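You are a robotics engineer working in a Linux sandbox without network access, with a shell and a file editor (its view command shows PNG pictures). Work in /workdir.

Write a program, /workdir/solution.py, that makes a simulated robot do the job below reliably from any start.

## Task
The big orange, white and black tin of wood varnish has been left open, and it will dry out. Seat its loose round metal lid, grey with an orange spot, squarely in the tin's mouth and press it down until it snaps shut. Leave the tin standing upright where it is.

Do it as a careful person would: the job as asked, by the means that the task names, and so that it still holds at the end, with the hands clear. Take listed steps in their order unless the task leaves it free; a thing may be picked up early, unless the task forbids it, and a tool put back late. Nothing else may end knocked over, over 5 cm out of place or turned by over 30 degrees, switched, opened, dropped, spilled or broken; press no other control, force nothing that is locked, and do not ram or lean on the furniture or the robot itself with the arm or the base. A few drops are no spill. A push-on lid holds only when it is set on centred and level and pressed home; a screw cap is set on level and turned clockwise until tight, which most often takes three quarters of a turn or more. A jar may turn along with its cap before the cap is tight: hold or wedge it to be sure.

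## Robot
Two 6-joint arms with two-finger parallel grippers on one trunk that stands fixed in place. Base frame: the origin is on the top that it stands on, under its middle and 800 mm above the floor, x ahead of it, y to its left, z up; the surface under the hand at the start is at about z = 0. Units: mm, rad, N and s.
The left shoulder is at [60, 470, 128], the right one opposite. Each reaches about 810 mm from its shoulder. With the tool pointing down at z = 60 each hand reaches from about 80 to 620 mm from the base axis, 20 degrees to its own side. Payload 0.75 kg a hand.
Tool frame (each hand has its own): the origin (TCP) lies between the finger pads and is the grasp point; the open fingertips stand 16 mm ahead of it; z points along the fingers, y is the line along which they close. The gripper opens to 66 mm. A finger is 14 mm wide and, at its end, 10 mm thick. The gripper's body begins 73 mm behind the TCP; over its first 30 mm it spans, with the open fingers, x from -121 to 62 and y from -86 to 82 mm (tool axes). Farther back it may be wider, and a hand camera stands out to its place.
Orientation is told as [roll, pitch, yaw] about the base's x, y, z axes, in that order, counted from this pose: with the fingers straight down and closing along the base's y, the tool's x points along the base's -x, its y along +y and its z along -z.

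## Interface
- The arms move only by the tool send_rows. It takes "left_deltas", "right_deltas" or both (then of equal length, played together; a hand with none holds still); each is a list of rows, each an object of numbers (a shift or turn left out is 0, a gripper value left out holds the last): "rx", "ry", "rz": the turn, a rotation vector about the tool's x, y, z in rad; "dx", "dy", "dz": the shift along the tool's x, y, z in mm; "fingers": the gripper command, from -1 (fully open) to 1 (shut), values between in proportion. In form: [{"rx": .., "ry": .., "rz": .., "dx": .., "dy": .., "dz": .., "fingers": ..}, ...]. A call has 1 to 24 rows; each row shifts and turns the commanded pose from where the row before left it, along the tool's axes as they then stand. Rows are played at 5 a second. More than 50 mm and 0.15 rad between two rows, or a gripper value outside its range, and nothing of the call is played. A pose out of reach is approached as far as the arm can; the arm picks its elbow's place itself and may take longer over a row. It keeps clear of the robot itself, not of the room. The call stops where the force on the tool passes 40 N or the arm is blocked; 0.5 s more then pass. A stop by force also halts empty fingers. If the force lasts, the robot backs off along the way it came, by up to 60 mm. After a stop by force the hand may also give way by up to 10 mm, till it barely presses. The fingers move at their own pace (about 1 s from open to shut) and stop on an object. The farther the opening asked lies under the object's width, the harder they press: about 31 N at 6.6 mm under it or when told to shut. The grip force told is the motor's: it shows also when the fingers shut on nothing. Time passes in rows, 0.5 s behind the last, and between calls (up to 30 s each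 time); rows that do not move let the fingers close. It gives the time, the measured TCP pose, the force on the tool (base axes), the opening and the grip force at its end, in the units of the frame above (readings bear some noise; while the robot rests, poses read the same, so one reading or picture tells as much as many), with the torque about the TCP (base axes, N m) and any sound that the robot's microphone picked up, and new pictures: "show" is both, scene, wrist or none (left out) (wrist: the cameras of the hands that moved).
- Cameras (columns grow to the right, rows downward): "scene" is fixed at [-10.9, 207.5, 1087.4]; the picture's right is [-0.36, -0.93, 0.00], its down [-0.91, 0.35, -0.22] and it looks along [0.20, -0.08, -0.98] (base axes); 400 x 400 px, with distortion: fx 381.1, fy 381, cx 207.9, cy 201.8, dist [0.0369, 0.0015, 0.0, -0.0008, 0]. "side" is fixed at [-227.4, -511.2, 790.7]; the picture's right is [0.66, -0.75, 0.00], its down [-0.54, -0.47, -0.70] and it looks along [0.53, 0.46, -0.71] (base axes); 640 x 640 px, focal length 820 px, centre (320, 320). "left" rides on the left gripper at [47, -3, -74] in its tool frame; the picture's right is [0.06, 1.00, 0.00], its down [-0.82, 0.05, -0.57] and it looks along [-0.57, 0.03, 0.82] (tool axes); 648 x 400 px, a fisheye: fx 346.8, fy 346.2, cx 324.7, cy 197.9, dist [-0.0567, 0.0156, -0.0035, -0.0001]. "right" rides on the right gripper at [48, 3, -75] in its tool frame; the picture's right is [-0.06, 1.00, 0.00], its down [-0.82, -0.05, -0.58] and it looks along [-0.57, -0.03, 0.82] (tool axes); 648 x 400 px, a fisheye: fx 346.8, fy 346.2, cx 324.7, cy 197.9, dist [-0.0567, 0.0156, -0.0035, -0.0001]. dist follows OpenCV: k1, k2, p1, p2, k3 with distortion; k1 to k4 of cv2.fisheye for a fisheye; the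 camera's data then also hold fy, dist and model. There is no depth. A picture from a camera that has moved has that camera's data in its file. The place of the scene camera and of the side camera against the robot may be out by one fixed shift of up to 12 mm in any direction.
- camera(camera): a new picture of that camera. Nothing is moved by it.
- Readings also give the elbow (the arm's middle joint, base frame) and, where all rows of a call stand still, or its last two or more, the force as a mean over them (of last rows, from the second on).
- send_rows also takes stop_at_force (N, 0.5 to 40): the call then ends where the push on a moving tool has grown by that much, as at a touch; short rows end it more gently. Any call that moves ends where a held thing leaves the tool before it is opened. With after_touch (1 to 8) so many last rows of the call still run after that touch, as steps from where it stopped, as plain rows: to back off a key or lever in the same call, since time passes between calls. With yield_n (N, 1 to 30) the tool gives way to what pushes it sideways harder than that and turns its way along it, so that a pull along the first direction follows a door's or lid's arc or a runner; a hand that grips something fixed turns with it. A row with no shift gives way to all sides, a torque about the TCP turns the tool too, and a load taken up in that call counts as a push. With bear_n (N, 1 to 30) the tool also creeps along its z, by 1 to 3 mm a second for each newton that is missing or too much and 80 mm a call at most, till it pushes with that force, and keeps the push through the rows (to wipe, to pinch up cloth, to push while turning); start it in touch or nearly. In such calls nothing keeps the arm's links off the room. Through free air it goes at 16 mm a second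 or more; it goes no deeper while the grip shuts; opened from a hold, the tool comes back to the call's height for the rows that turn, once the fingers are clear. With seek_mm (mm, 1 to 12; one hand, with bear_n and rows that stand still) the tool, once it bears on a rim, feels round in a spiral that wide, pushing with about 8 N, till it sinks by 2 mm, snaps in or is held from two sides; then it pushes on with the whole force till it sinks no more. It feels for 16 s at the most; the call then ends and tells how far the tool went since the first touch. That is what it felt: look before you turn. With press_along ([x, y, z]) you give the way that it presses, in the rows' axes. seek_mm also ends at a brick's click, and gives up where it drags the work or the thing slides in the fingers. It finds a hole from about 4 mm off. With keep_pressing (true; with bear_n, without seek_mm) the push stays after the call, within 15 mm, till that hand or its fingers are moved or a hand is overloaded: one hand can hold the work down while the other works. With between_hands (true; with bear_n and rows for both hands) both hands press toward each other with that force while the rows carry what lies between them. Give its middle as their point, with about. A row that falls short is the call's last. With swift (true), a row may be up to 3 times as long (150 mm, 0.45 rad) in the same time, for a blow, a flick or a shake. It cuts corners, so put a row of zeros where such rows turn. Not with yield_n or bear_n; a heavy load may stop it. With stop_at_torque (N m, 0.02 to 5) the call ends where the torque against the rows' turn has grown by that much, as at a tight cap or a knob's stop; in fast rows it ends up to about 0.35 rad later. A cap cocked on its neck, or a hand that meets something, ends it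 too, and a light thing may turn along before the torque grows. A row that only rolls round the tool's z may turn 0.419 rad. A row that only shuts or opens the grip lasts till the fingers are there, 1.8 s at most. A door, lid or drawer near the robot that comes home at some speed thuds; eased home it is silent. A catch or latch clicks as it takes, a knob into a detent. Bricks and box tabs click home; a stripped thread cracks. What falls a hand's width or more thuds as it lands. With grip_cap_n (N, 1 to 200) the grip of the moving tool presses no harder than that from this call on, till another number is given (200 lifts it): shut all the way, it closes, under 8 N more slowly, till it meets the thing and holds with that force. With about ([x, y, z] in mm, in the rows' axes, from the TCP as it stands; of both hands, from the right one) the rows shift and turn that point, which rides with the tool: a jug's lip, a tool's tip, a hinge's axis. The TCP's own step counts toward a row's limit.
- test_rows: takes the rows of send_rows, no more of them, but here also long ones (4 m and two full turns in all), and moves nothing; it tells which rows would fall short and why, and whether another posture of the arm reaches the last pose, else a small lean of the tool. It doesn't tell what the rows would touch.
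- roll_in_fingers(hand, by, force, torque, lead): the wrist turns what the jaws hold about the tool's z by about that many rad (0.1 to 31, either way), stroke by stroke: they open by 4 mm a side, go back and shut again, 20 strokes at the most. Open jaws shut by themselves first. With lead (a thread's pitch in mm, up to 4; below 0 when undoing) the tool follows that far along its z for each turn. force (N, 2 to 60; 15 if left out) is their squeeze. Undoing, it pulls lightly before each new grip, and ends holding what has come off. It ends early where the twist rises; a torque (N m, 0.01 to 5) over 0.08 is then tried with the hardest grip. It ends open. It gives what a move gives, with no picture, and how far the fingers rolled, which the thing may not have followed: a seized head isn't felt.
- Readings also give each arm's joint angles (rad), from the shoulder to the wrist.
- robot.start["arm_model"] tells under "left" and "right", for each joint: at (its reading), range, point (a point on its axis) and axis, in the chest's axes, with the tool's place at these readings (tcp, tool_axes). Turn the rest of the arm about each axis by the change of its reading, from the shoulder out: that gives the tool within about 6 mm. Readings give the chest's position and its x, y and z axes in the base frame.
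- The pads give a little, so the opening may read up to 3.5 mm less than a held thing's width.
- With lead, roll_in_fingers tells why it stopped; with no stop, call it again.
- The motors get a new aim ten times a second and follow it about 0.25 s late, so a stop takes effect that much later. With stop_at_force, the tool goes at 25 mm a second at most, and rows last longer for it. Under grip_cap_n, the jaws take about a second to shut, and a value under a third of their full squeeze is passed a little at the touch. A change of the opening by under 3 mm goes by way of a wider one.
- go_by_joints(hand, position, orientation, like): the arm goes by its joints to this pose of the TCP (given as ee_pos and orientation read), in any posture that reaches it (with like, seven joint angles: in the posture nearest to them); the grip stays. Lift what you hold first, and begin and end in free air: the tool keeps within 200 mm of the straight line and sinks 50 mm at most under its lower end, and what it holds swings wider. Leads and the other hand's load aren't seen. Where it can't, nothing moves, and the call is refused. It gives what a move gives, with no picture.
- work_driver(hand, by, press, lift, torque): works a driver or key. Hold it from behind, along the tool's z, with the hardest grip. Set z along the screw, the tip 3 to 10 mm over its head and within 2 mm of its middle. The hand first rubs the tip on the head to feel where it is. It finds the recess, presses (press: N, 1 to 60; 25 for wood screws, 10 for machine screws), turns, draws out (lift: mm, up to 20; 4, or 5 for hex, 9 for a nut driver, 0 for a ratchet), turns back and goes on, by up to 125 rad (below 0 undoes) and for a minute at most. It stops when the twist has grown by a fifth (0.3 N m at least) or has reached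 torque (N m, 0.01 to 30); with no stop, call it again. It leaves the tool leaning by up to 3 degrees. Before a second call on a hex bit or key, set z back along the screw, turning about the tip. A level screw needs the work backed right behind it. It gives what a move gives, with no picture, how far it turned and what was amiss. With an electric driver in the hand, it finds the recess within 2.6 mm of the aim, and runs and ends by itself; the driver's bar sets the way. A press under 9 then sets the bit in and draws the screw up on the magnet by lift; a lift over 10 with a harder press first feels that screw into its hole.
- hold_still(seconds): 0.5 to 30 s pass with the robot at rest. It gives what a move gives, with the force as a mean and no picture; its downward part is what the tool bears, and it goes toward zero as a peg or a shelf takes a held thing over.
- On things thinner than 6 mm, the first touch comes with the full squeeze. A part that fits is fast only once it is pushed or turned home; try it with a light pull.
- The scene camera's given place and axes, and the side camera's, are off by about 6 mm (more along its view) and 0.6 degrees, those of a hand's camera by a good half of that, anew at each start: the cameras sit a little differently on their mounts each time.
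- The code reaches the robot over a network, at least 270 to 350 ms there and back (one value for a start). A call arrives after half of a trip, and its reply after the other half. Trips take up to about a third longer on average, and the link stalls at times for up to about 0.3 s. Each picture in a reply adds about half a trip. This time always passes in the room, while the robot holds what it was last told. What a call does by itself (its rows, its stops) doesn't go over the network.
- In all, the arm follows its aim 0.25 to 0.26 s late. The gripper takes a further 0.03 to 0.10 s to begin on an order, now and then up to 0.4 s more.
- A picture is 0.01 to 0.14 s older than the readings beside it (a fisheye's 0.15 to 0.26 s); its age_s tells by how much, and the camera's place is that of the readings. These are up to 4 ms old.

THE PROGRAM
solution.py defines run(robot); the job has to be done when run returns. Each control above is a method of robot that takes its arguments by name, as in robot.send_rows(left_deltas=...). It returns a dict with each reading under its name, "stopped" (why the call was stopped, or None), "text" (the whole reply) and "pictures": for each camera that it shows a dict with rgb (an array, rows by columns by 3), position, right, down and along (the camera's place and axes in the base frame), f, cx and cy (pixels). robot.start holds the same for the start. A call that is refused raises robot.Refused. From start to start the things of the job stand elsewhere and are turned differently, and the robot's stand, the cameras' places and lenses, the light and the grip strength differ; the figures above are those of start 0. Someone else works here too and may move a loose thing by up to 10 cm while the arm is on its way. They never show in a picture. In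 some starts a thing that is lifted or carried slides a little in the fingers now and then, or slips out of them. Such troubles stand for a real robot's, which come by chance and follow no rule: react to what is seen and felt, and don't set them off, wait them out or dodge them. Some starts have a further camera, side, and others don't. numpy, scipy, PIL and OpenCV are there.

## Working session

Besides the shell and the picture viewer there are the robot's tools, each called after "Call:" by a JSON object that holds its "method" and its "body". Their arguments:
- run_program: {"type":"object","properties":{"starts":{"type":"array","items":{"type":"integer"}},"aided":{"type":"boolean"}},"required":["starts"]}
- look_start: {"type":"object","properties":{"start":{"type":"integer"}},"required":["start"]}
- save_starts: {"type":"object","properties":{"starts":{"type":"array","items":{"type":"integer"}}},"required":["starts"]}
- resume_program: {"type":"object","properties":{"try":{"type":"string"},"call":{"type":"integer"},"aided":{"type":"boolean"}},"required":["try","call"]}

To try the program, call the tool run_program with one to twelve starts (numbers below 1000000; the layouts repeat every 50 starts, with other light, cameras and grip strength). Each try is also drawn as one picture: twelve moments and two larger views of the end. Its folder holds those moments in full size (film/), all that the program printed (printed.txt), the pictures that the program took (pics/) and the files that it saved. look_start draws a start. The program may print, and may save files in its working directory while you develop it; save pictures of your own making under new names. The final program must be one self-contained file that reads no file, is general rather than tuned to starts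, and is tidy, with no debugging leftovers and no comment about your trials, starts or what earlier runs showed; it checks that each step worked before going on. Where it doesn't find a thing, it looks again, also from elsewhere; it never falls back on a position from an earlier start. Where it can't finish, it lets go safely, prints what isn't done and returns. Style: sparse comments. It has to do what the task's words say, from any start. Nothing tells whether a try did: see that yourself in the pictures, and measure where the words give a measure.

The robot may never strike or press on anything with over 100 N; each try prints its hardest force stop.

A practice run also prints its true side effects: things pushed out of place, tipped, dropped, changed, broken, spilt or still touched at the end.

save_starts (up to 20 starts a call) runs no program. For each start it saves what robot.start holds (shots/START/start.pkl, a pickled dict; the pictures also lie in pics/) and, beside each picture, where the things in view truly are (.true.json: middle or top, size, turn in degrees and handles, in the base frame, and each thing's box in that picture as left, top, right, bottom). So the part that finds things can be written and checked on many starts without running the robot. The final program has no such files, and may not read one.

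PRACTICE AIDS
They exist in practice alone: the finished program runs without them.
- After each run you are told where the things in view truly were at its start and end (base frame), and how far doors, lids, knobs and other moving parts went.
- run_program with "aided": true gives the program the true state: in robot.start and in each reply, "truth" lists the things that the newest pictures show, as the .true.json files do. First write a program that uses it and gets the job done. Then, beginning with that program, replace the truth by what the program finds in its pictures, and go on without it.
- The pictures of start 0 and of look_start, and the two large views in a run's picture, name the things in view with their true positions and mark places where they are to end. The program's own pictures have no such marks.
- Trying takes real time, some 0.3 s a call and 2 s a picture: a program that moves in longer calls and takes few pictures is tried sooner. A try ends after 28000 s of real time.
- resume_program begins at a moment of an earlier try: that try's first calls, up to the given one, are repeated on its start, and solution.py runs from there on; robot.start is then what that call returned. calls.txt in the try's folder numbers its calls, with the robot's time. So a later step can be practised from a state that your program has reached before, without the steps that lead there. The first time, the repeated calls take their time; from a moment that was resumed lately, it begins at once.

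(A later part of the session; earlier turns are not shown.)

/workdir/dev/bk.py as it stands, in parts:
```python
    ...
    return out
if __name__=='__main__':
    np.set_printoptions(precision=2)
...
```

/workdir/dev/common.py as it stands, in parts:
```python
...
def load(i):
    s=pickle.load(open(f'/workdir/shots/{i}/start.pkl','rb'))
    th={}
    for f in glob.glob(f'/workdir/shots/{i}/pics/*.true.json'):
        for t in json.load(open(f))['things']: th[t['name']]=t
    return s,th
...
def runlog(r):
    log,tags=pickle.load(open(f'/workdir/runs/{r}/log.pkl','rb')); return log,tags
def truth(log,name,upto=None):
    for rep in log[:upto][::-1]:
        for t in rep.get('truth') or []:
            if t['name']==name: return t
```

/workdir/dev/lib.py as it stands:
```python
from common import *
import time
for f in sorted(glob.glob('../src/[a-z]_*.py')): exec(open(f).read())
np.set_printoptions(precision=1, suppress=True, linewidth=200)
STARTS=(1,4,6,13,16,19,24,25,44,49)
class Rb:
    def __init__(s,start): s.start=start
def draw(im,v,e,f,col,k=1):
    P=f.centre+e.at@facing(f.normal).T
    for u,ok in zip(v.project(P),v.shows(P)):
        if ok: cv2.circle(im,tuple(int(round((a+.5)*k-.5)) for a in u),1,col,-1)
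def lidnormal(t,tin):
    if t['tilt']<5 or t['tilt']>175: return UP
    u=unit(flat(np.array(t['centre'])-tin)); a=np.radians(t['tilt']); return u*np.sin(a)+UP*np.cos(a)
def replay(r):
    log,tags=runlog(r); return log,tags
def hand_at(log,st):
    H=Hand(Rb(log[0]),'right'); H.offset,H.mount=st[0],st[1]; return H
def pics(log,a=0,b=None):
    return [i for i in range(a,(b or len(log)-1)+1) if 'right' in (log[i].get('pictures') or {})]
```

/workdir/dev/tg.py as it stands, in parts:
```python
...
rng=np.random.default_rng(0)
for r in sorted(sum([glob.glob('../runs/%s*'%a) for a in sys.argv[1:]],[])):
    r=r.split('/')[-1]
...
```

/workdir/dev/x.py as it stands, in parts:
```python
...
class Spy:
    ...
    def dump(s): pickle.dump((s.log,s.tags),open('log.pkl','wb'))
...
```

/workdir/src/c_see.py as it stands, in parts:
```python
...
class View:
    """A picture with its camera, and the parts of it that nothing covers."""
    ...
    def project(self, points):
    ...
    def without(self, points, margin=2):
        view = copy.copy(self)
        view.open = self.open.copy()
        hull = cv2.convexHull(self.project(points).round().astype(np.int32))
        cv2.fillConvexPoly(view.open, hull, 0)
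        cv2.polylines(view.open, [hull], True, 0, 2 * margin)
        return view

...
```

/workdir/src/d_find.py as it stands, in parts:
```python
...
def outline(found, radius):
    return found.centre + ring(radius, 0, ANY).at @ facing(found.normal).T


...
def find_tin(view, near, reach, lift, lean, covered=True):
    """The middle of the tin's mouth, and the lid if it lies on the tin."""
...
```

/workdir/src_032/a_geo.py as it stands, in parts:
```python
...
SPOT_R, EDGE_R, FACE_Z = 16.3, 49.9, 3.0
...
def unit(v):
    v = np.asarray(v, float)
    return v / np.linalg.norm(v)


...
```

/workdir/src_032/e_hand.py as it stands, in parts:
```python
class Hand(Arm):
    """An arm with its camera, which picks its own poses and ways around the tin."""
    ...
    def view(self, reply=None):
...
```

```bash
cd /workdir/dev; for r in 101 113 114 120 105; do echo == $r; cat ../runs/034_start$r/stages.txt; done; python3 tr.py 034_start101 lay
```

```text
== 101
FAULT flip
prepare 8 off [ 0.  -0.1 -0.5 -0.6  2.5  1.4]
survey 16 F [-2.  70.7 47.6] t67 home [-1.1 -0.1] | [-3. 74. 49.] t67
look_close 17 fix [3.7 3.2 2.9] 0.67
take_leaning 22 open 2.6
lay 32 
survey 37 F [  1.1  -0.2 120. ] t0 home [-5.   2.7] | [-20.  25. 119.] t0
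look_close 38 fix [ 1.3 -0.5 -0.8] 0.92
press 52 
survey 54 F [ -1.5   9.1 120. ] t0 home [13.2 -3.2] | [ -5.  28. 119.] t0
look_close 55 fix [ 0.5 -0.3 -0.7] 0.92
centre 60 
survey 62 F [  0.5   2.3 120. ] t0 home [ 15.8 -17.8] | [  0.   7. 119.] t0
look_close 63 fix [ 1.3 -0.1 -0.6] 0.92
press 77 
survey 79 F [ 17.1  11.4 120. ] t0 home [ 16.8 -23.2] | [ 16.  11. 119.] t0
look_close 80 fix [ 0.6  1.5 -0.8] 0.92
centre 85 
survey 87 F [  0.4   0.8 120. ] t0 home [ 17.1 -22.3] | [  1.   1. 119.] t0
look_close 88 fix [ 0.7 -0.1 -0.4] 0.92
HEARD 94 snap
press 101 
survey 103 F [ -0.1   0.5 120. ] t0 home [ 17.2 -22.5] | [  0.   0. 119.] t0
look_close 104 fix [ 0.8 -0.2 -0.3] 0.92
put_back 109 
survey 111 F [ -0.1   0.3 120. ] t0 home [ 3.8 -3.3] | [  0.   0. 119.] t0
== 113
FAULT flip
prepare 7 off [-0.  -0.  -0.2 -6.6 -0.1 -2.5]
survey 13 F [ 35.4 -54.   52.4] t77 home [-0.7 -0.5] | [ 38. -54.  50.] t76
look_close 15 fix [ 4.4 -2.6  0.6] 0.85
take_leaning 20 open 2.3
survey 35 B [ 47.9 -55.5  42.2] t67 home [-0.8 -0.2] | [ 51. -58.  47.] t116
look_close 37 
take_leaning 37 open 24.1
survey 47 B [ 46.8 -57.2  43. ] t69 home [-1.   0.4] | [ 51. -58.  47.] t116
look_close 49 fix [ 9.4 -2.6  4.4] 0.81
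take_leaning 54 open 2.2
lay 64 
survey 67 F [-16.7 -32.7 120. ] t1 home [8.2 6.3] | [-14. -33. 119.] t0
look_close 68 fix [ 0.6 -3.4  0.1] 0.92
centre 73 
survey 75 F [  0.4  -0.5 120. ] t0 home [10.2  9. ] | [  1.  -1. 119.] t0
look_close 76 fix [ 0.8 -0.2 -0.4] 0.92
HEARD 81 snap
press 88 
survey 90 F [ -0.4   0.2 120. ] t0 home [ 9.4 10. ] | [  0.   0. 119.] t0
look_close 91 fix [ 0.6 -0.  -0.5] 0.92
put_back 96 
survey 98 F [ -0.3   0.4 120. ] t0 home [-2.4 -2.1] | [  0.   0. 119.] t0
== 114
FAULT flip
prepare 7 off [-0.  -0.3 -0.4  0.1 -0.6  2.3]
survey 15 F [32.9 60.1 50.6] t72 home [-1. -0.] | [35. 61. 49.] t72
look_close 16 fix [ 7.1 -2.5 -3. ] 0.52
take_leaning 21 open 2.7
survey 36 B [41.9 58.8 52.2] t69 home [ 1.9 -3.3] | [42. 58. 50.] t110
look_close 37 
take_leaning 37 open 23.9
survey 46 B [41.6 58.4 51.7] t69 home [ 2.1 -3.1] | [42. 58. 50.] t110
look_close 47 fix [0. 0. 0.] 0.79
take_leaning 52 open 2.2
lay 62 
survey 64 F [ 25.4   2.6 120. ] t1 home [ 2.6 -3.8] | [ 25.   2. 119.] t0
look_close 66 fix [1.1 0.7 0.2] 0.92
centre 71 
survey 73 F [  0.3   0.5 120. ] t0 home [-4.6 -4.3] | [  1.   1. 119.] t0
look_close 74 fix [-0.5  0.  -0.3] 0.92
HEARD 80 snap
press 84 
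survey 86 F [ -0.3   0.4 120. ] t0 home [-4.7 -4.3] | [  0.   0. 119.] t0
== 120
FAULT flip
prepare 7 off [-0.  -0.3 -0.2 -0.8 -0.9  4.3]
survey 14 F [43.4 68.2 44.1] t59 home [-1.3 -0.5] | [47. 65. 45.] t58
look_close 15 
take_leaning 15 open 23.6
survey 23 F [45.8 64.1 45.8] t58 home [-1.2 -0.5] | [47. 65. 45.] t58
look_close 26 fix [4.1 3.8 0.7] 0.81
take_leaning 31 open 2.2
lay 41 
survey 43 F [ 27.7 -16.6 120. ] t0 home [-0.6 -1.7] | [ 28. -17. 119.] t0
look_close 45 fix [ 2.3  0.7 -0.5] 0.92
centre 50 
survey 52 F [ -0.4  -0.8 120. ] t0 home [-3.3  3.3] | [  0.  -2. 119.] t0
look_close 53 fix [-0.1  0.1  0. ] 0.92
HEARD 59 snap
press 63 
survey 65 F [ -0.2   0.3 120. ] t0 home [-2.7  3.2] | [  0.   0. 119.] t0
== 105
FAULT flip
prepare 9 off [ 0.  -0.3 -0.1  0.2  1.5  1.3]
survey 17 F [ 33.5 -60.6  49.1] t71 home [-0.5  1.9] | [ 33. -63.  49.] t70
look_close 19 fix [ 2.7 -2.7 -0.3] 0.79
take_leaning 24 open 2.7
lay 34 
survey 37 F [ 26.9 -17.9 120. ] t1 home [0.3 0. ] | [ 27. -19. 119.] t0
prepare 45 off [-0.  -0.3  0.1 -0.8  2.5 -2.2]
survey 46 F [ 26.6 -18.1 120. ] t0 home [-0.8 -0.1] | [ 27. -19. 119.] t0
look_close 48 fix [-0.3  1.8  0.1] 0.92
centre 53 
survey 55 F [ -0.1  -0.1 120. ] t0 home [-6.3  7.2] | [  0.   0. 119.] t0
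look_close 56 fix [-0.4  0.4  0.2] 0.92
HEARD 61 snap
press 69 
survey 71 F [ -0.3   0.7 120. ] t0 home [-6.   6.8] | [  0.   0. 119.] t0
look_close 73 fix [-1.7 -0.7  1.6] 0.92
put_back 78 
survey 80 F [ -0.3   0.7 120. ] t0 home [ 2.5 -5.4] | [  0.   0. 119.] t0
right u [ 0. -1.  0.] tin [ 204. -254.   59.] mine [ 198.5 -256.6  117. ]
23 84.6 tip [-103.8  -29.3  213.5] z [-5.4 36.8] x [-0.3 -0.7] op 2.6 f 33 F [-0.2  0.6 -9.2] | L [-98.1  -0.9 211. ] 74 T [ 0.  0. 59.] 0
24 90.5 tip [-81.3 -61.1 229.3] z [ 1.6 48.1] x [0.7 0.4] op 2.6 f 33 F [11.3  4.9 -3.9] | L [-95.4 -54.  201. ] 124 T [ 0.  0. 59.] 0
25 96.0 tip [-69.5 -99.2 246.2] z [ 2.7 55.9] x [-1.  0.] op 2.6 f 33 F [-0.7  0.7  3.5] | L [-48.5 -81.  239. ] 13 T [ 0.  0. 59.] 0
26 99.1 tip [-47.6 -35.2 162.7] z [ 2.3 55.7] x [-1.  0.] op 2.6 f 33 F [-2.2 -2.9  6. ] | L [-24.7 -17.  154. ] 13 T [ 0.  0. 59.] 0
27 100.8 tip [-48.3 -35.2 145.3] z [ 2.3 55.7] x [-1.  0.] op 2.6 f 33 F [-1.9 -0.9  6. ] | L [-25.7 -16.9 137. ] 13 T [ 0.  0. 59.] 0
28 102.7 tip [-48.5 -35.4 136.3] z [ 2.5 55.9] x [-1.  0.] op 2.7 f 33 F [-2.5 -1.9 11.9] | L [-25.7 -16.9 129. ] 12 T [ 0.  0. 59.] 0
29 104.5 tip [-48.3 -35.9 132.2] z [ 2.4 55.7] x [-1.  0.] op 19.9 f 0 F [-0.9 -2.4  5.6] | L [-25.8 -17.9 122. ] 9 T [ 0.  0. 59.] 0
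30 106.7 tip [-48.1 -35.9 132.2] z [ 2.5 55.7] x [-1.  0.] op 35.6 f 0 F [ 1.   0.3 -0.2] | L [-25.8 -18.9 119. ] 1 T [ 0.  0. 59.] 0
31 108.5 tip [-48.2 -35.9 132.4] z [ 2.5 55.7] x [-1.  0.] op 51.7 f 0 F [3.1 2.  0.9] | L [-25.8 -18.9 119. ] 0 T [ 0.  0. 59.] 0
32 110.6 tip [-50.1 -76.3 133.3] z [ 2.4 55.8] x [-1.  0.] op 51.7 f 0 F [10.1  7.1  2.3] | L [-25.8 -18.9 119. ] 0 T [ 0.  0. 59.] 0
```

```bash
cd /workdir/dev; cat > x3.py <<'E'
from lib import *
log,tags=runlog('034_start101'); ims=[]
for t in [t for t in tags if t[0]=='survey'][1:5]:
    I=pics(log,t[1],t[2]); print(t[1:3],I)
    H=hand_at(log,t[3]); top=t[3][2]
    for i in I:
        v=H.view(log[i]); im=log[i]['pictures']['right']['rgb'].copy()
        tin,lid=find_tin(v,top,110,12,0.04)
        L=truth(log,'lid',i); T=truth(log,'wood varnish tin',i)
        print(i,'eye',v.eye-top,tin and (tin.centre,round(tin.score,2)),lid and (lid.centre,round(lid.score,2)),T['centre'],L['centre'])
        k=3; big=cv2.resize(im,None,fx=k,fy=k,interpolation=cv2.INTER_CUBIC)
        if tin: draw(big,v.without(outline(lid,EDGE_R+.5),1) if lid else v,tin.edges,tin,(0,255,0),k)
        if lid: draw(big,v,lid.edges,lid,(0,128,255),k)
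        m=(v.project(top[None])[0]*k).astype(int); big=np.pad(big,((350,350),(350,350),(0,0)))
        ims.append(big[m[1]:m[1]+700,m[0]:m[0]+700])
while len(ims)%2: ims.append(ims[0]*0)
cv2.imwrite('v.png',np.vstack([np.hstack(ims[k:k+2]) for k in range(0,len(ims),2)])[...,::-1])
E
rm -f v.png; python3 x3.py
```

```text
(33, 37) [34, 37]
34 eye [  0.1  -5.2 250.3] None (array([ 180. , -232.1,  118.5]), np.float64(0.92)) [204.0, -254.0, 59.0] [184.0, -229.0, 119.0]
37 eye [ -7.4   7.1 247.7] None (array([ 179.5, -231.5,  118.3]), np.float64(0.92)) [204.0, -254.0, 59.0] [184.0, -229.0, 119.0]
(53, 54) [54]
54 eye [  1.9   1.5 245.8] (array([ 196.6, -237.3,  115.1]), np.float64(0.51)) (array([ 195.1, -228.2,  118.2]), np.float64(0.92)) [205.0, -253.0, 59.0] [200.0, -225.0, 119.0]
(61, 62) [62]
62 eye [ -0.2  -0.5 247.3] (array([ 199.2, -251.9,  116.2]), np.float64(0.82)) (array([ 199.7, -249.6,  119.2]), np.float64(0.92)) [205.0, -253.0, 59.0] [205.0, -246.0, 119.0]
(78, 79) [79]
79 eye [  1.5   3.7 247.5] (array([ 200.2, -257.2,  115.3]), np.float64(0.83)) (array([ 217.3, -245.8,  118.2]), np.float64(0.92)) [206.0, -253.0, 59.0] [222.0, -242.0, 119.0]
```

View /workdir/dev/v.png

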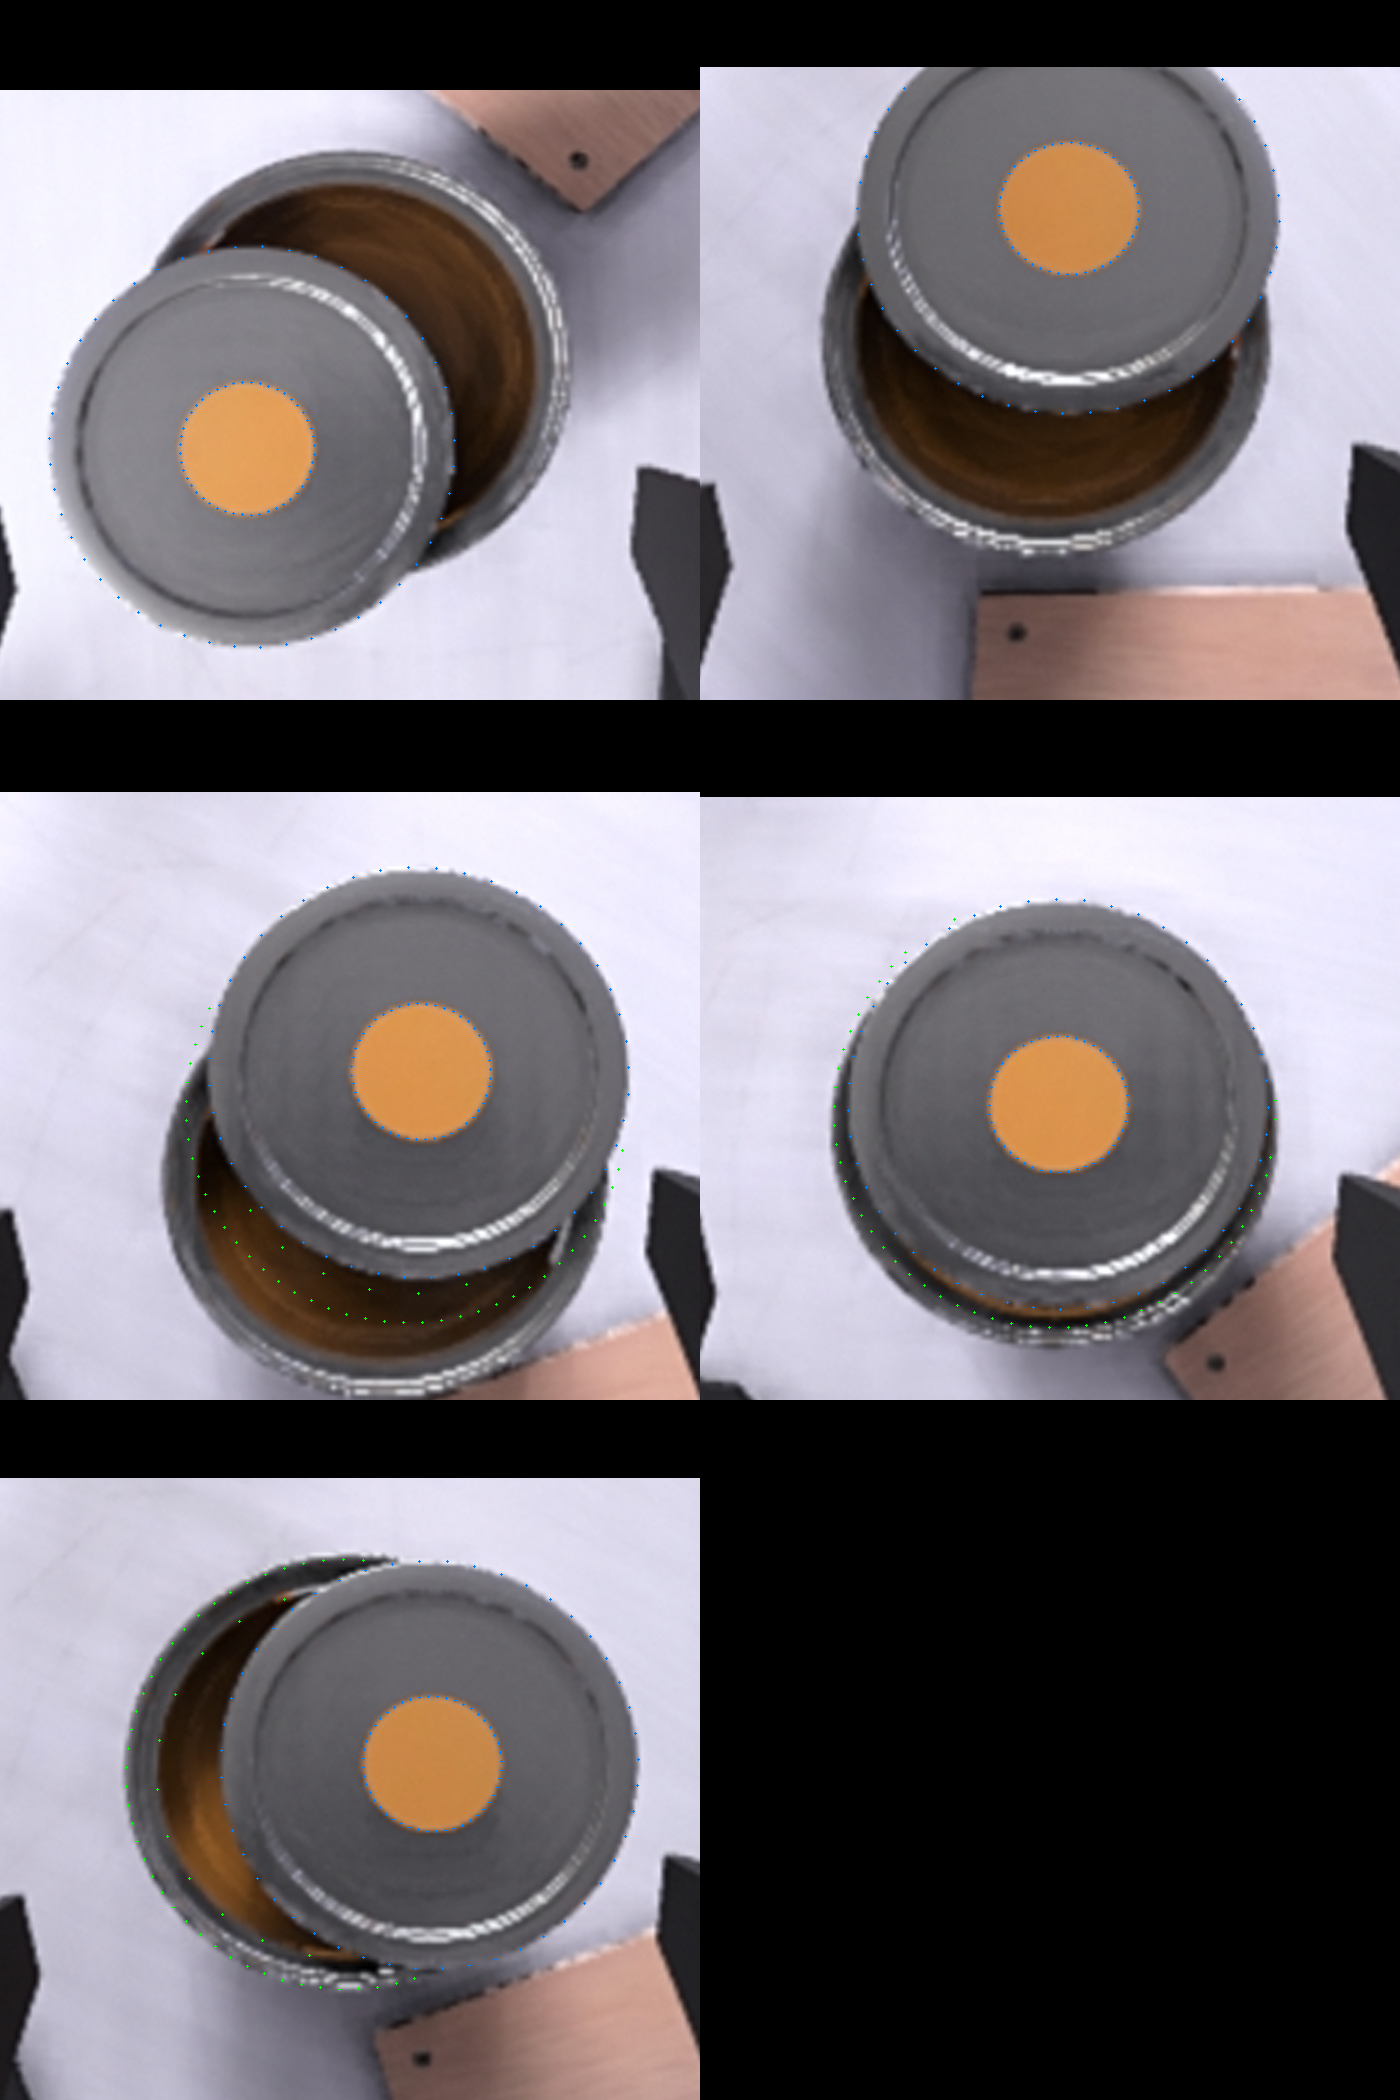

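```bash
cd /workdir/dev; cat > cv1.py <<'E'
from lib import *
import pickle
out=[]
for r in sorted(sum([glob.glob('../runs/%s*'%a) for a in ('027','028','029','030','031','033','034')],[])):
    r=r.split('/')[-1]
    try: log,tags=runlog(r)
    except Exception: continue
    for k,t in enumerate(tags):
        if t[0] not in('survey','prepare'): continue
        st=t[3] if t[0]=='survey' else tags[min(k+1,len(tags)-1)][3]
        if st[2] is None: continue
        for i in range(t[1],t[2]+1):
            for S in('left','right'):
                if S not in (log[i].get('pictures') or {}): continue
                th={x['name']:x for x in log[i].get('truth') or []}
                L=th.get('lid') or truth(log,'lid',i); T=th.get('wood varnish tin') or truth(log,'wood varnish tin',i)
                if not th.get('lid') or not T or abs(L['centre'][2]-119)>1: continue
                H=Hand(Rb(log[0]),S); H.offset,H.mount=st[0],st[1]; v=H.view(log[i])
                for a in('light','warm','open'): setattr(v,a,getattr(v,a).astype(np.float16))
                out.append((r,i,t[0],v,st[2],np.subtract(L['centre'],T['centre'])[:2]))
pickle.dump([(a,b,c,d.__dict__,e,f) for a,b,c,d,e,f in out],open('/tmp/cov.pkl','wb')); print(len(out))
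E
python3 cv1.py; cat > cv2_.py <<'E'
from lib import *
import pickle,lib
def cases():
    for r,i,st,d,top,off in pickle.load(open('/tmp/cov.pkl','rb')):
        v=View.__new__(View); v.__dict__.update(d)
        for a in('light','warm','open'): setattr(v,a,getattr(v,a).astype(np.float32))
        yield r,i,st,v,top,off
def report(res,name):
    for over in(1,0):
        X=[x for x in res if x[2]==over]; e=np.array([x[4] for x in X]); s=np.array([x[5] for x in X]); ok=np.isfinite(e)
        print(name,'over' if over else 'obl',len(X),'none',(~ok).sum(),'err',np.percentile(e[ok],[50,90,98]).round(1),'n>2.5',(e[ok]>2.5).sum(),'score',np.round(np.percentile(s[ok],[0,2,10,50])*100))
        print('   ',['%s:%d off%.0f e%.0f s%.2f'%(x[0][:3]+x[0][9:],x[1],x[3],x[4],x[5]) for x in X if not x[4]<(2.5 if over else 4)][:12])
def test(fn,name):
    res=[]
    for r,i,st,v,top,off in cases():
        tin,lid=fn(v,top,110,12,0.04)
        if not lid: continue
        e=np.linalg.norm((lid.centre-tin.centre)[:2]-off) if tin else np.nan
        res.append((r,i,int(unit(v.eye-top)[2]>0.93),np.linalg.norm(off),e,tin.score if tin else 0))
    report(res,name)
if __name__=='__main__': t=time.time(); test(find_tin,'base'); print(time.time()-t)
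E
python3 cv2_.py
```

```text
327
base over 297 none 4 err [0.7 1.3 4.2] n>2.5 11 score [46. 78. 83. 90.]
    ['027101:34 off30 enan s0.00', '027101:37 off30 e4 s0.85', '029145:52 off33 e4 s0.82', '03163:45 off30 e3 s0.88', '03164:35 off28 e4 s0.84', '03172:4 off28 enan s0.00', '03175:37 off31 e5 s0.84', '0331:60 off33 e4 s0.77', '03314:35 off19 e5 s0.81', '03314:39 off19 e5 s0.82', '034101:34 off32 enan s0.00', '034101:37 off32 enan s0.00']
base obl 30 none 0 err [ 3.2 11.1 35. ] n>2.5 23 score [42. 46. 55. 75.]
    ['027106:5 off50 e7 s0.69', '027130:57 off32 e36 s0.42', '027130:59 off32 e8 s0.63', '029132:59 off33 e9 s0.69', '029133:61 off34 e34 s0.49', '029149:5 off45 e5 s0.77', '03172:5 off28 e5 s0.58', '03194:5 off8 e4 s0.55', '03199:5 off45 e5 s0.74', '03335:68 off31 e17 s0.50', '034105:45 off33 e10 s0.75']
137.5570991039276
```

```bash
cd /workdir && cat src/d_find.py && cat dev/cv2_.py && cat dev/cv1.py
```

```text
def grid(middle, half, step, heights=(0,)):
    side = np.arange(-(half // step), half // step + 1) * step
    points = np.stack(np.meshgrid(side, side, heights), -1).reshape(-1, 3)
    return middle + points[np.hypot(points[:, 0], points[:, 1]) <= half]


def outline(found, radius):
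    return found.centre + ring(radius, 0, ANY).at @ facing(found.normal).T


def tin_hull(top):
    return np.vstack([top + ring(RIM_R, height, ANY).at for height in (0, -TIN_H / 2, -TIN_H)])


def levels(lift):
    return np.arange(-(lift // 12), lift // 12 + 1) * 12


def locate(view, edges, near, reach, lift):
    """The best place for a level thing within reach of a point, and within lift of its height."""
    places = grid(near, reach, 5, levels(lift))
    uv = view.project(places)
    inside = (np.abs(uv - view.middle) < view.middle + 20).all(1)
    places = places[inside & (np.hypot(places[:, 0], places[:, 1]) > POST_R + 20)]
    if not len(places):
        return Found(near, UP, 0.0, edges)
    rough = view.search(edges, places, reach=4)
    return view.search(edges, grid(rough.centre, 6, 2, np.array([-1, -0.5, 0, 0.5, 1]) * min(lift, 8)), reach=2)


def has_spot(view, lid):
    spot, face = (sample(view.warm, view.project(outline(lid, radius))) for radius in (9, 30))
    return view.rate(SPOT, lid) > 0.55 and np.percentile(spot, 30) > np.percentile(face, 75) + 0.5


def is_lid(view, lid, expected=False):
    if lid.edges is LID_FACE:
        return lid.score > 0.5 and has_spot(view, lid)
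    inside = np.vstack([outline(lid, radius) for radius in (12, 25, 38)])
    inside = inside[view.shows(inside)]
    if len(inside) < 80 or has_spot(view, lid):
        return False
    even = is_leaning(lid) or np.ptp(np.percentile(sample(view.light, view.project(inside)), (5, 95))) < 1.4
    return lid.score > (0.45 if expected else 0.55 if even else 0.7)  # the tin's shadow swallows part of its edge


def find_level(view, edges, near, reach, lift, lean, expected=False):
    """A level lid with a given side up."""
    lid = view.fit(edges, locate(view, edges, near, reach, lift), lean, lift / 4)
    if not is_lid(view, lid, expected):
        return None
    if edges is LID_FACE and is_on_tin(lid):  # there its edge is easily taken for the tin's
        return view.fit(SPOT, lid._replace(normal=UP), lean, lift / 4)._replace(edges=edges)
    return lid


def find_tin(view, near, reach, lift, lean, covered=True):
    """The middle of the tin's mouth, and the lid if it lies on the tin."""
    lid = find_level(view, LID_FACE, near + UP * FACE_Z, reach + TIN_R, lift, lean) if covered else None
    if lid:
        view = view.without(outline(lid, EDGE_R + 0.5), 1)
        under = lid.centre - UP * FACE_Z
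        tins = [locate(view, tin_edges(view.eye - under, True), under, TIN_R + 8, 0)._replace(normal=lid.normal)]
        lift, lean = 3.0, lean / 2
    else:  # the varnish below the mouth has much the same outline, so each height gets its chance
        edges = TIN_TOP if unit(view.eye - near)[2] > 0.6 else tin_edges(view.eye - near)
        tins = [view.fit(edges, locate(view, edges, near + UP * level, reach, min(lift, 6)), lean, min(lift / 2, 6))
                for level in levels(lift)]
    tins = [view.fit(tin_edges(view.eye - tin.centre, bool(lid)), tin, lean, lift / 4) for tin in tins]
    tin = max(tins, key=lambda found: found.score)
    return (tin if tin.score > (0.4 if lid else 0.5) else None), lid


def find_leaning(view, top, edges):
    around, tilt = (a.ravel() for a in np.meshgrid(np.radians(np.arange(0, 360, 3)), np.radians(np.arange(48, 91, 3))))
    out = np.stack([np.cos(around), np.sin(around), 0 * around], 1)
    normals = out * np.sin(tilt)[:, None] + UP * np.cos(tilt)[:, None]
    slopes = UP * np.sin(tilt)[:, None] - out * np.cos(tilt)[:, None]
    centres = top - UP * TIN_H + out * (TIN_R + 2 * LID_R * np.cos(tilt))[:, None] + slopes * LID_R + normals * FACE_Z
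    sight = view.eye - centres
    shown = (sight * normals).sum(1) > 0.3 * np.linalg.norm(sight, axis=1)
    shown &= (sight * out).sum(1) > 0
    if not shown.any():
        return None
    return refit_leaning(view, view.search(edges, centres[shown], normals[shown]))


def refit_leaning(view, lid, expected=False):
    near = view.search(lid.edges, grid(lid.centre, 8, 2, (-4, -2, 0, 2, 4)), lid.normal[None], 2)
    lid = view.fit(lid.edges, near, 0.05, 2.0)
    return lid if is_lid(view, lid, expected) else None


def find_again(view, lid):
    if is_leaning(lid):
        return refit_leaning(view, lid, True)
    return find_level(view, lid.edges, lid.centre, 20, 8, 0.02, True)


def find_lying(view, top, reach, lift, lean):
    """The lid flat on the table, either way up."""
    beside, near = view.without(tin_hull(top), 1), flat(top) + UP * FACE_Z
    return (find_level(beside, LID_FACE, near, reach, lift, lean)
            or find_level(beside, LID_BACK, near, reach, lift, lean))


def is_leaning(lid):
    return lid.normal[2] < 0.8


def is_on_tin(lid):
    return lid.centre[2] > 0.8 * TIN_H


class Table:
    """Tells bare table from the things on it, by a picture from above."""

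    def __init__(self, view, top, lid, margin=1):
        for known in [tin_hull(top), flat(top) + ring(95, 0, ANY).at] + ([outline(lid, LID_R)] if lid else []):
            view = view.without(known, 3)
        tint = view.warm * 30 / np.exp(view.light / 4)
        around = view.project(grid(flat(top), 220, 10))
        around = around[sample(view.open, around) > 0.5]
        light = sample(view.light, around)
        usual = np.percentile(light, 60)
        odd = (tint > np.median(sample(tint, around)[light >= usual]) + 0.13) | (view.light < usual - 3.6)
        odd = odd * cv2.erode(view.open, np.ones((margin, margin)))
        odd = cv2.morphologyEx(odd.astype(np.uint8), cv2.MORPH_OPEN, np.ones((2, 2), np.uint8))
        self.view, self.gap = view, cv2.distanceTransform(1 - odd, cv2.DIST_L2, 3)

    def room(self, points):
        """How far the nearest of some points is from anything else on the table, or from its near edge."""
        if not len(points):
            return np.inf
        below = points * [1, 1, 0]
        scale = np.linalg.norm(below - self.view.eye, axis=1) / self.view.focal[0]
        return min((sample(self.gap, self.view.project(below)) * scale).min(), below[:, 0].min() + 50)


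from lib import *
import pickle,lib
def cases():
    for r,i,st,d,top,off in pickle.load(open('/tmp/cov.pkl','rb')):
        v=View.__new__(View); v.__dict__.update(d)
        for a in('light','warm','open'): setattr(v,a,getattr(v,a).astype(np.float32))
        yield r,i,st,v,top,off
def report(res,name):
    for over in(1,0):
        X=[x for x in res if x[2]==over]; e=np.array([x[4] for x in X]); s=np.array([x[5] for x in X]); ok=np.isfinite(e)
        print(name,'over' if over else 'obl',len(X),'none',(~ok).sum(),'err',np.percentile(e[ok],[50,90,98]).round(1),'n>2.5',(e[ok]>2.5).sum(),'score',np.round(np.percentile(s[ok],[0,2,10,50])*100))
        print('   ',['%s:%d off%.0f e%.0f s%.2f'%(x[0][:3]+x[0][9:],x[1],x[3],x[4],x[5]) for x in X if not x[4]<(2.5 if over else 4)][:12])
def test(fn,name):
    res=[]
    for r,i,st,v,top,off in cases():
        tin,lid=fn(v,top,110,12,0.04)
        if not lid: continue
        e=np.linalg.norm((lid.centre-tin.centre)[:2]-off) if tin else np.nan
        res.append((r,i,int(unit(v.eye-top)[2]>0.93),np.linalg.norm(off),e,tin.score if tin else 0))
    report(res,name)
if __name__=='__main__': t=time.time(); test(find_tin,'base'); print(time.time()-t)
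from lib import *
import pickle
out=[]
for r in sorted(sum([glob.glob('../runs/%s*'%a) for a in ('027','028','029','030','031','033','034')],[])):
    r=r.split('/')[-1]
    try: log,tags=runlog(r)
    except Exception: continue
    for k,t in enumerate(tags):
        if t[0] not in('survey','prepare'): continue
        st=t[3] if t[0]=='survey' else tags[min(k+1,len(tags)-1)][3]
        if st[2] is None: continue
        for i in range(t[1],t[2]+1):
            for S in('left','right'):
                if S not in (log[i].get('pictures') or {}): continue
                th={x['name']:x for x in log[i].get('truth') or []}
                L=th.get('lid') or truth(log,'lid',i); T=th.get('wood varnish tin') or truth(log,'wood varnish tin',i)
                if not th.get('lid') or not T or abs(L['centre'][2]-119)>1: continue
                H=Hand(Rb(log[0]),S); H.offset,H.mount=st[0],st[1]; v=H.view(log[i])
                for a in('light','warm','open'): setattr(v,a,getattr(v,a).astype(np.float16))
                out.append((r,i,t[0],v,st[2],np.subtract(L['centre'],T['centre'])[:2]))
pickle.dump([(a,b,c,d.__dict__,e,f) for a,b,c,d,e,f in out],open('/tmp/cov.pkl','wb')); print(len(out))
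```

```bash
cd /workdir && cat src/a_geo.py src/c_see.py
```

```text
import copy
import itertools
from collections import namedtuple

import cv2
import numpy as np
from scipy.optimize import least_squares
from scipy.spatial.transform import Rotation

UP = np.array([0.0, 0.0, 1.0])
TIN_R, TIN_H = 53.0, 117.0
LID_R, LID_T = 52.0, 4.0
SPOT_R, EDGE_R, FACE_Z = 16.3, 49.9, 3.0
MOUTH_R, RIM_R, BODY_R, FOOT_R = 45.7, 53.2, 51.9, 52.0
BAND_Z = -3.8
TIP_X, TIP_Z, TIP_T = 3.5, 17.0, 8.3
TIP = np.array([TIP_X, 0, TIP_Z])
MAX_OPEN = 66.0
POST_R, POST_SLANT = 55.0, 0.33  # the camera post between the arms leans back
SAFE_Z = 160.0


class Setback(Exception):
    """A step did not go as planned; the job goes on from a fresh look."""


def unit(v):
    v = np.asarray(v, float)
    return v / np.linalg.norm(v)


def flat(v):
    return np.array([v[0], v[1], 0.0])


def heading(angle):
    return np.array([np.cos(angle), np.sin(angle), 0.0])


def bearing(v):
    return np.arctan2(v[1], v[0])


def wrapped(angle):
    return (angle + np.pi) % (2 * np.pi) - np.pi


def apart(a, b):
    return float(np.hypot(a[0] - b[0], a[1] - b[1]))


def turn(vector):
    return Rotation.from_rotvec(vector).as_matrix()


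def turn_of(R):
    return Rotation.from_matrix(R).as_rotvec()


def frame(z, x):
    z = unit(z)
    x = unit(np.asarray(x, float) - z * np.dot(x, z))
    return np.column_stack([x, np.cross(z, x), z])


def facing(normal):
    """The smallest turn that takes the vertical to a normal."""
    x, y, z = normal
    k = 1 / (1 + z)
    return np.array([[1 - k * x * x, -k * x * y, x], [-k * x * y, 1 - k * y * y, y], [-x, -y, z]])


def tipped(direction, degrees):
    """Straight down, swung toward a level direction."""
    a = np.radians(degrees)
    return direction * np.sin(a) - UP * np.cos(a)


WARM, DARK, EITHER, ANY = range(4)  # an edge's inner side is more orange, darker, one of these, or just differs
Edges = namedtuple("Edges", "at along across kind")
Found = namedtuple("Found", "centre normal score edges")


def ring(radius, height, kind, angles=np.arange(48) * np.pi / 24, rise=0.0):
    out = np.stack([np.cos(angles), np.sin(angles), 0 * angles], 1)
    across = out * np.cos(rise) + UP * np.sin(rise)
    return Edges(out * radius + UP * height, np.cross(UP, out), across, np.full(len(out), kind))


def joined(parts):
    return Edges(*(np.concatenate(field) for field in zip(*parts)))


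def tin_edges(eye, covered=False):
    """The edges that the tin shows to an eye, both counted from the middle of its mouth."""
    toward, away = bearing(eye), np.hypot(eye[0], eye[1])
    half = np.arccos(min(1, TIN_R / away))
    parts = [ring(MOUTH_R, 0, EITHER, np.arange(24) * np.pi / 12) if covered else ring(MOUTH_R, 0, WARM),
             ring(RIM_R, 0, ANY, toward + np.linspace(half, 2 * np.pi - half, 72 if covered else 32))]
    if away - TIN_R > 0.2 * eye[2]:
        near = toward + np.linspace(-half, half, 24) * 0.85
        parts += [ring(BODY_R, BAND_Z, WARM, near, np.pi / 2), ring(FOOT_R, 1 - TIN_H, ANY, near[::2], -np.pi / 4)]
        for height in np.linspace(-12, 12 - TIN_H, 8):
            sides = ring(BODY_R, height, ANY, toward + np.array([-half, half]))
            parts.append(sides._replace(along=np.array([UP, UP])))
    return joined(parts)


def finger_edges(width):
    parts, s = [], np.linspace(0.2, 0.8, 8)[:, None]
    for side in (-1, 1):
        corners = np.array([[10.0, 4.2, 11.8], [8.7, 0, TIP_Z], [-1.6, 0, TIP_Z], [-2.9, 0, 5.0]])
        corners = (corners + [0, width / 2, 0]) * [1, side, 1]
        outward = np.array([[0, 1.0, 1], [0, -1, 0], [0, -1, 0]]) * [1, side, 1]
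        for a, b, out in zip(corners, corners[1:], outward):
            parts.append(Edges(a + (b - a) * s, unit(b - a) + 0 * s, unit(out) + 0 * s, np.full(len(s), DARK)))
    return joined(parts)


SPOT = ring(SPOT_R, 0, WARM)
LID_FACE = joined([ring(EDGE_R, 0, ANY), SPOT])
LID_BACK = ring(EDGE_R - 0.4, -2, DARK)
LEANING_BACK = ring(EDGE_R, -2, ANY)  # upright, it mirrors the room
TIN_TOP = joined([ring(MOUTH_R, 0, WARM), ring(RIM_R, 0, ANY)])


def sample(image, uv):
    spots = uv.reshape(-1, 2).astype(np.float32)
    spots = np.pad(spots, ((0, -len(spots) % 1024), (0, 0))).reshape(-1, 1024, 2)
    values = cv2.remap(image, spots, None, cv2.INTER_LINEAR, borderMode=cv2.BORDER_REPLICATE)
    return values.ravel()[:uv.size // 2].reshape(uv.shape[:-1])


class View:
    """A picture with its camera, and the parts of it that nothing covers."""

    def __init__(self, picture, shift=0.0, spin=np.eye(3)):
        self.eye = spin @ picture["position"] + shift
        self.axes = spin @ np.array([picture["right"], picture["down"], picture["along"]]).T
        self.focal = np.array([picture["f"], picture.get("fy", picture["f"])])
        self.middle = np.array([picture["cx"], picture["cy"]])
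        self.dist = np.array(picture.get("dist", [0] * 5), float)
        self.fisheye = picture.get("model") == "fisheye"
        rgb = cv2.GaussianBlur(picture["rgb"].astype(np.float32), (0, 0), 0.7)
        self.light = np.log(rgb.mean(2) + 15) / 0.25
        self.warm = (rgb[..., 0] - rgb[..., 2]) / 30
        self.open = np.pad(np.ones_like(self.warm)[2:-2, 2:-2], 2)

    def project(self, points):
        x, y, z = np.moveaxis((points - self.eye) @ self.axes, -1, 0)
        k = self.dist
        if self.fisheye:
            r = np.hypot(x, y) + 1e-9
            t = np.minimum(np.arctan2(r, z), 1.4)
            gain = t * np.polyval([k[3], k[2], k[1], k[0], 1], t * t) / r
            u, v = x * gain, y * gain
        else:
            x, y = x / z, y / z
            r = x * x + y * y
            gain = np.polyval([k[4], k[1], k[0], 1], r)
            u = x * gain + 2 * k[2] * x * y + k[3] * (r + 2 * x * x)
            v = y * gain + 2 * k[3] * x * y + k[2] * (r + 2 * y * y)
        return np.stack([u, v], -1) * self.focal + self.middle

    def shows(self, points):
        return sample(self.open, self.project(points)) > 0.5

    def without(self, points, margin=2):
        view = copy.copy(self)
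        view.open = self.open.copy()
        hull = cv2.convexHull(self.project(points).round().astype(np.int32))
        cv2.fillConvexPoly(view.open, hull, 0)
        cv2.polylines(view.open, [hull], True, 0, 2 * margin)
        return view

    def contrast(self, kind, inner, outer):
        warm = sample(self.warm, inner) - sample(self.warm, outer)
        light = sample(self.light, outer) - sample(self.light, inner)
        return np.choose(kind, [warm, light, np.maximum(warm, light / 2), np.abs(light)])

    def scores(self, edges, centres, axes, reach):
        """How well the edges show, from 0 to 1, at each of many poses."""
        at = centres[:, None] + edges.at @ np.swapaxes(axes, -1, -2)
        reach = max(reach, 1.3 * np.linalg.norm(centres.mean(0) - self.eye) / self.focal[0])
        across = reach * edges.across @ np.swapaxes(axes, -1, -2)
        inner, outer = self.project(at - across), self.project(at + across)
        seen = sample(self.open, (inner + outer) / 2) > 0.5
        votes = np.clip(self.contrast(edges.kind, inner, outer), -1, 1)
        votes = np.where(edges.kind == ANY, 1.5 * votes - 0.5, votes)
        return (votes * seen).sum(1) / np.maximum(seen.sum(1) + 4, 0.5 * len(edges.at))

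    def search(self, edges, centres, normals=UP[None], reach=3.0):
        scores = self.scores(edges, centres, np.array([facing(n) for n in normals]), reach)
        best = scores.argmax()
        return Found(centres[best % len(centres)], normals[best % len(normals)], scores[best], edges)

    def rate(self, edges, found, reach=2.0):
        return self.search(edges, found.centre[None], found.normal[None], reach).score

    def fit(self, edges, guess, lean=0.02, lift=20.0, reaches=(4, 3, 2, 1.5, 1.5)):
        """Refines a place and a normal; lean and lift tell how far off the normal and the height may be."""
        base, x = facing(guess.normal), np.r_[guess.centre, 0, 0]
        units = np.array([1, 1, 1, 0.01, 0.01])
        prior = 1 / np.array([20, 20, lift, lean, lean])

        def pixels(x, offset=0.0):
            return self.project(x[:3] + (edges.at + offset) @ (base @ turn([x[3], x[4], 0])).T)

        for reach in reaches:
            uv = pixels(x)
            along = pixels(x, edges.along) - uv
            normal = along[:, ::-1] * [1, -1] / np.linalg.norm(along, axis=1, keepdims=True)
            normal *= np.sign(((pixels(x, edges.across) - uv) * normal).sum(1))[:, None]
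            width = max(1.5, reach * self.focal[0] / np.linalg.norm(x[:3] - self.eye))
            steps = np.arange(-width, width, 0.25)
            line = uv[:, None] + normal[:, None] * steps[:, None]
            strength = self.contrast(edges.kind[:, None], line - normal[:, None], line + normal[:, None])
            best = (strength * np.exp(-0.5 * (steps / width) ** 2)).argmax(1)
            target = line[np.arange(len(uv)), best]
            trust = np.clip(strength[np.arange(len(uv)), best] * 2 - 0.3, 0, 1) * (sample(self.open, target) > 0.5)
            trust *= np.where(edges.kind == WARM, 4, 1)
            slopes = np.stack([((pixels(x + d) - uv) * normal).sum(1) for d in np.diag(units)], 1) / units
            step = np.zeros(5)
            for _ in range(6):
                miss = steps[best] - slopes @ step
                weighted = slopes.T * trust / (1 + (miss / max(0.5, width / 4)) ** 2)
                step = np.linalg.solve(weighted @ slopes + np.diag(prior ** 2),
                                       weighted @ steps[best] - prior ** 2 * (x - np.r_[guess.centre, 0, 0]))
            x = x + step
        found = Found(x[:3], (base @ turn([x[3], x[4], 0]))[:, 2], 0.0, edges)
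        return found._replace(score=self.rate(edges, found))
```

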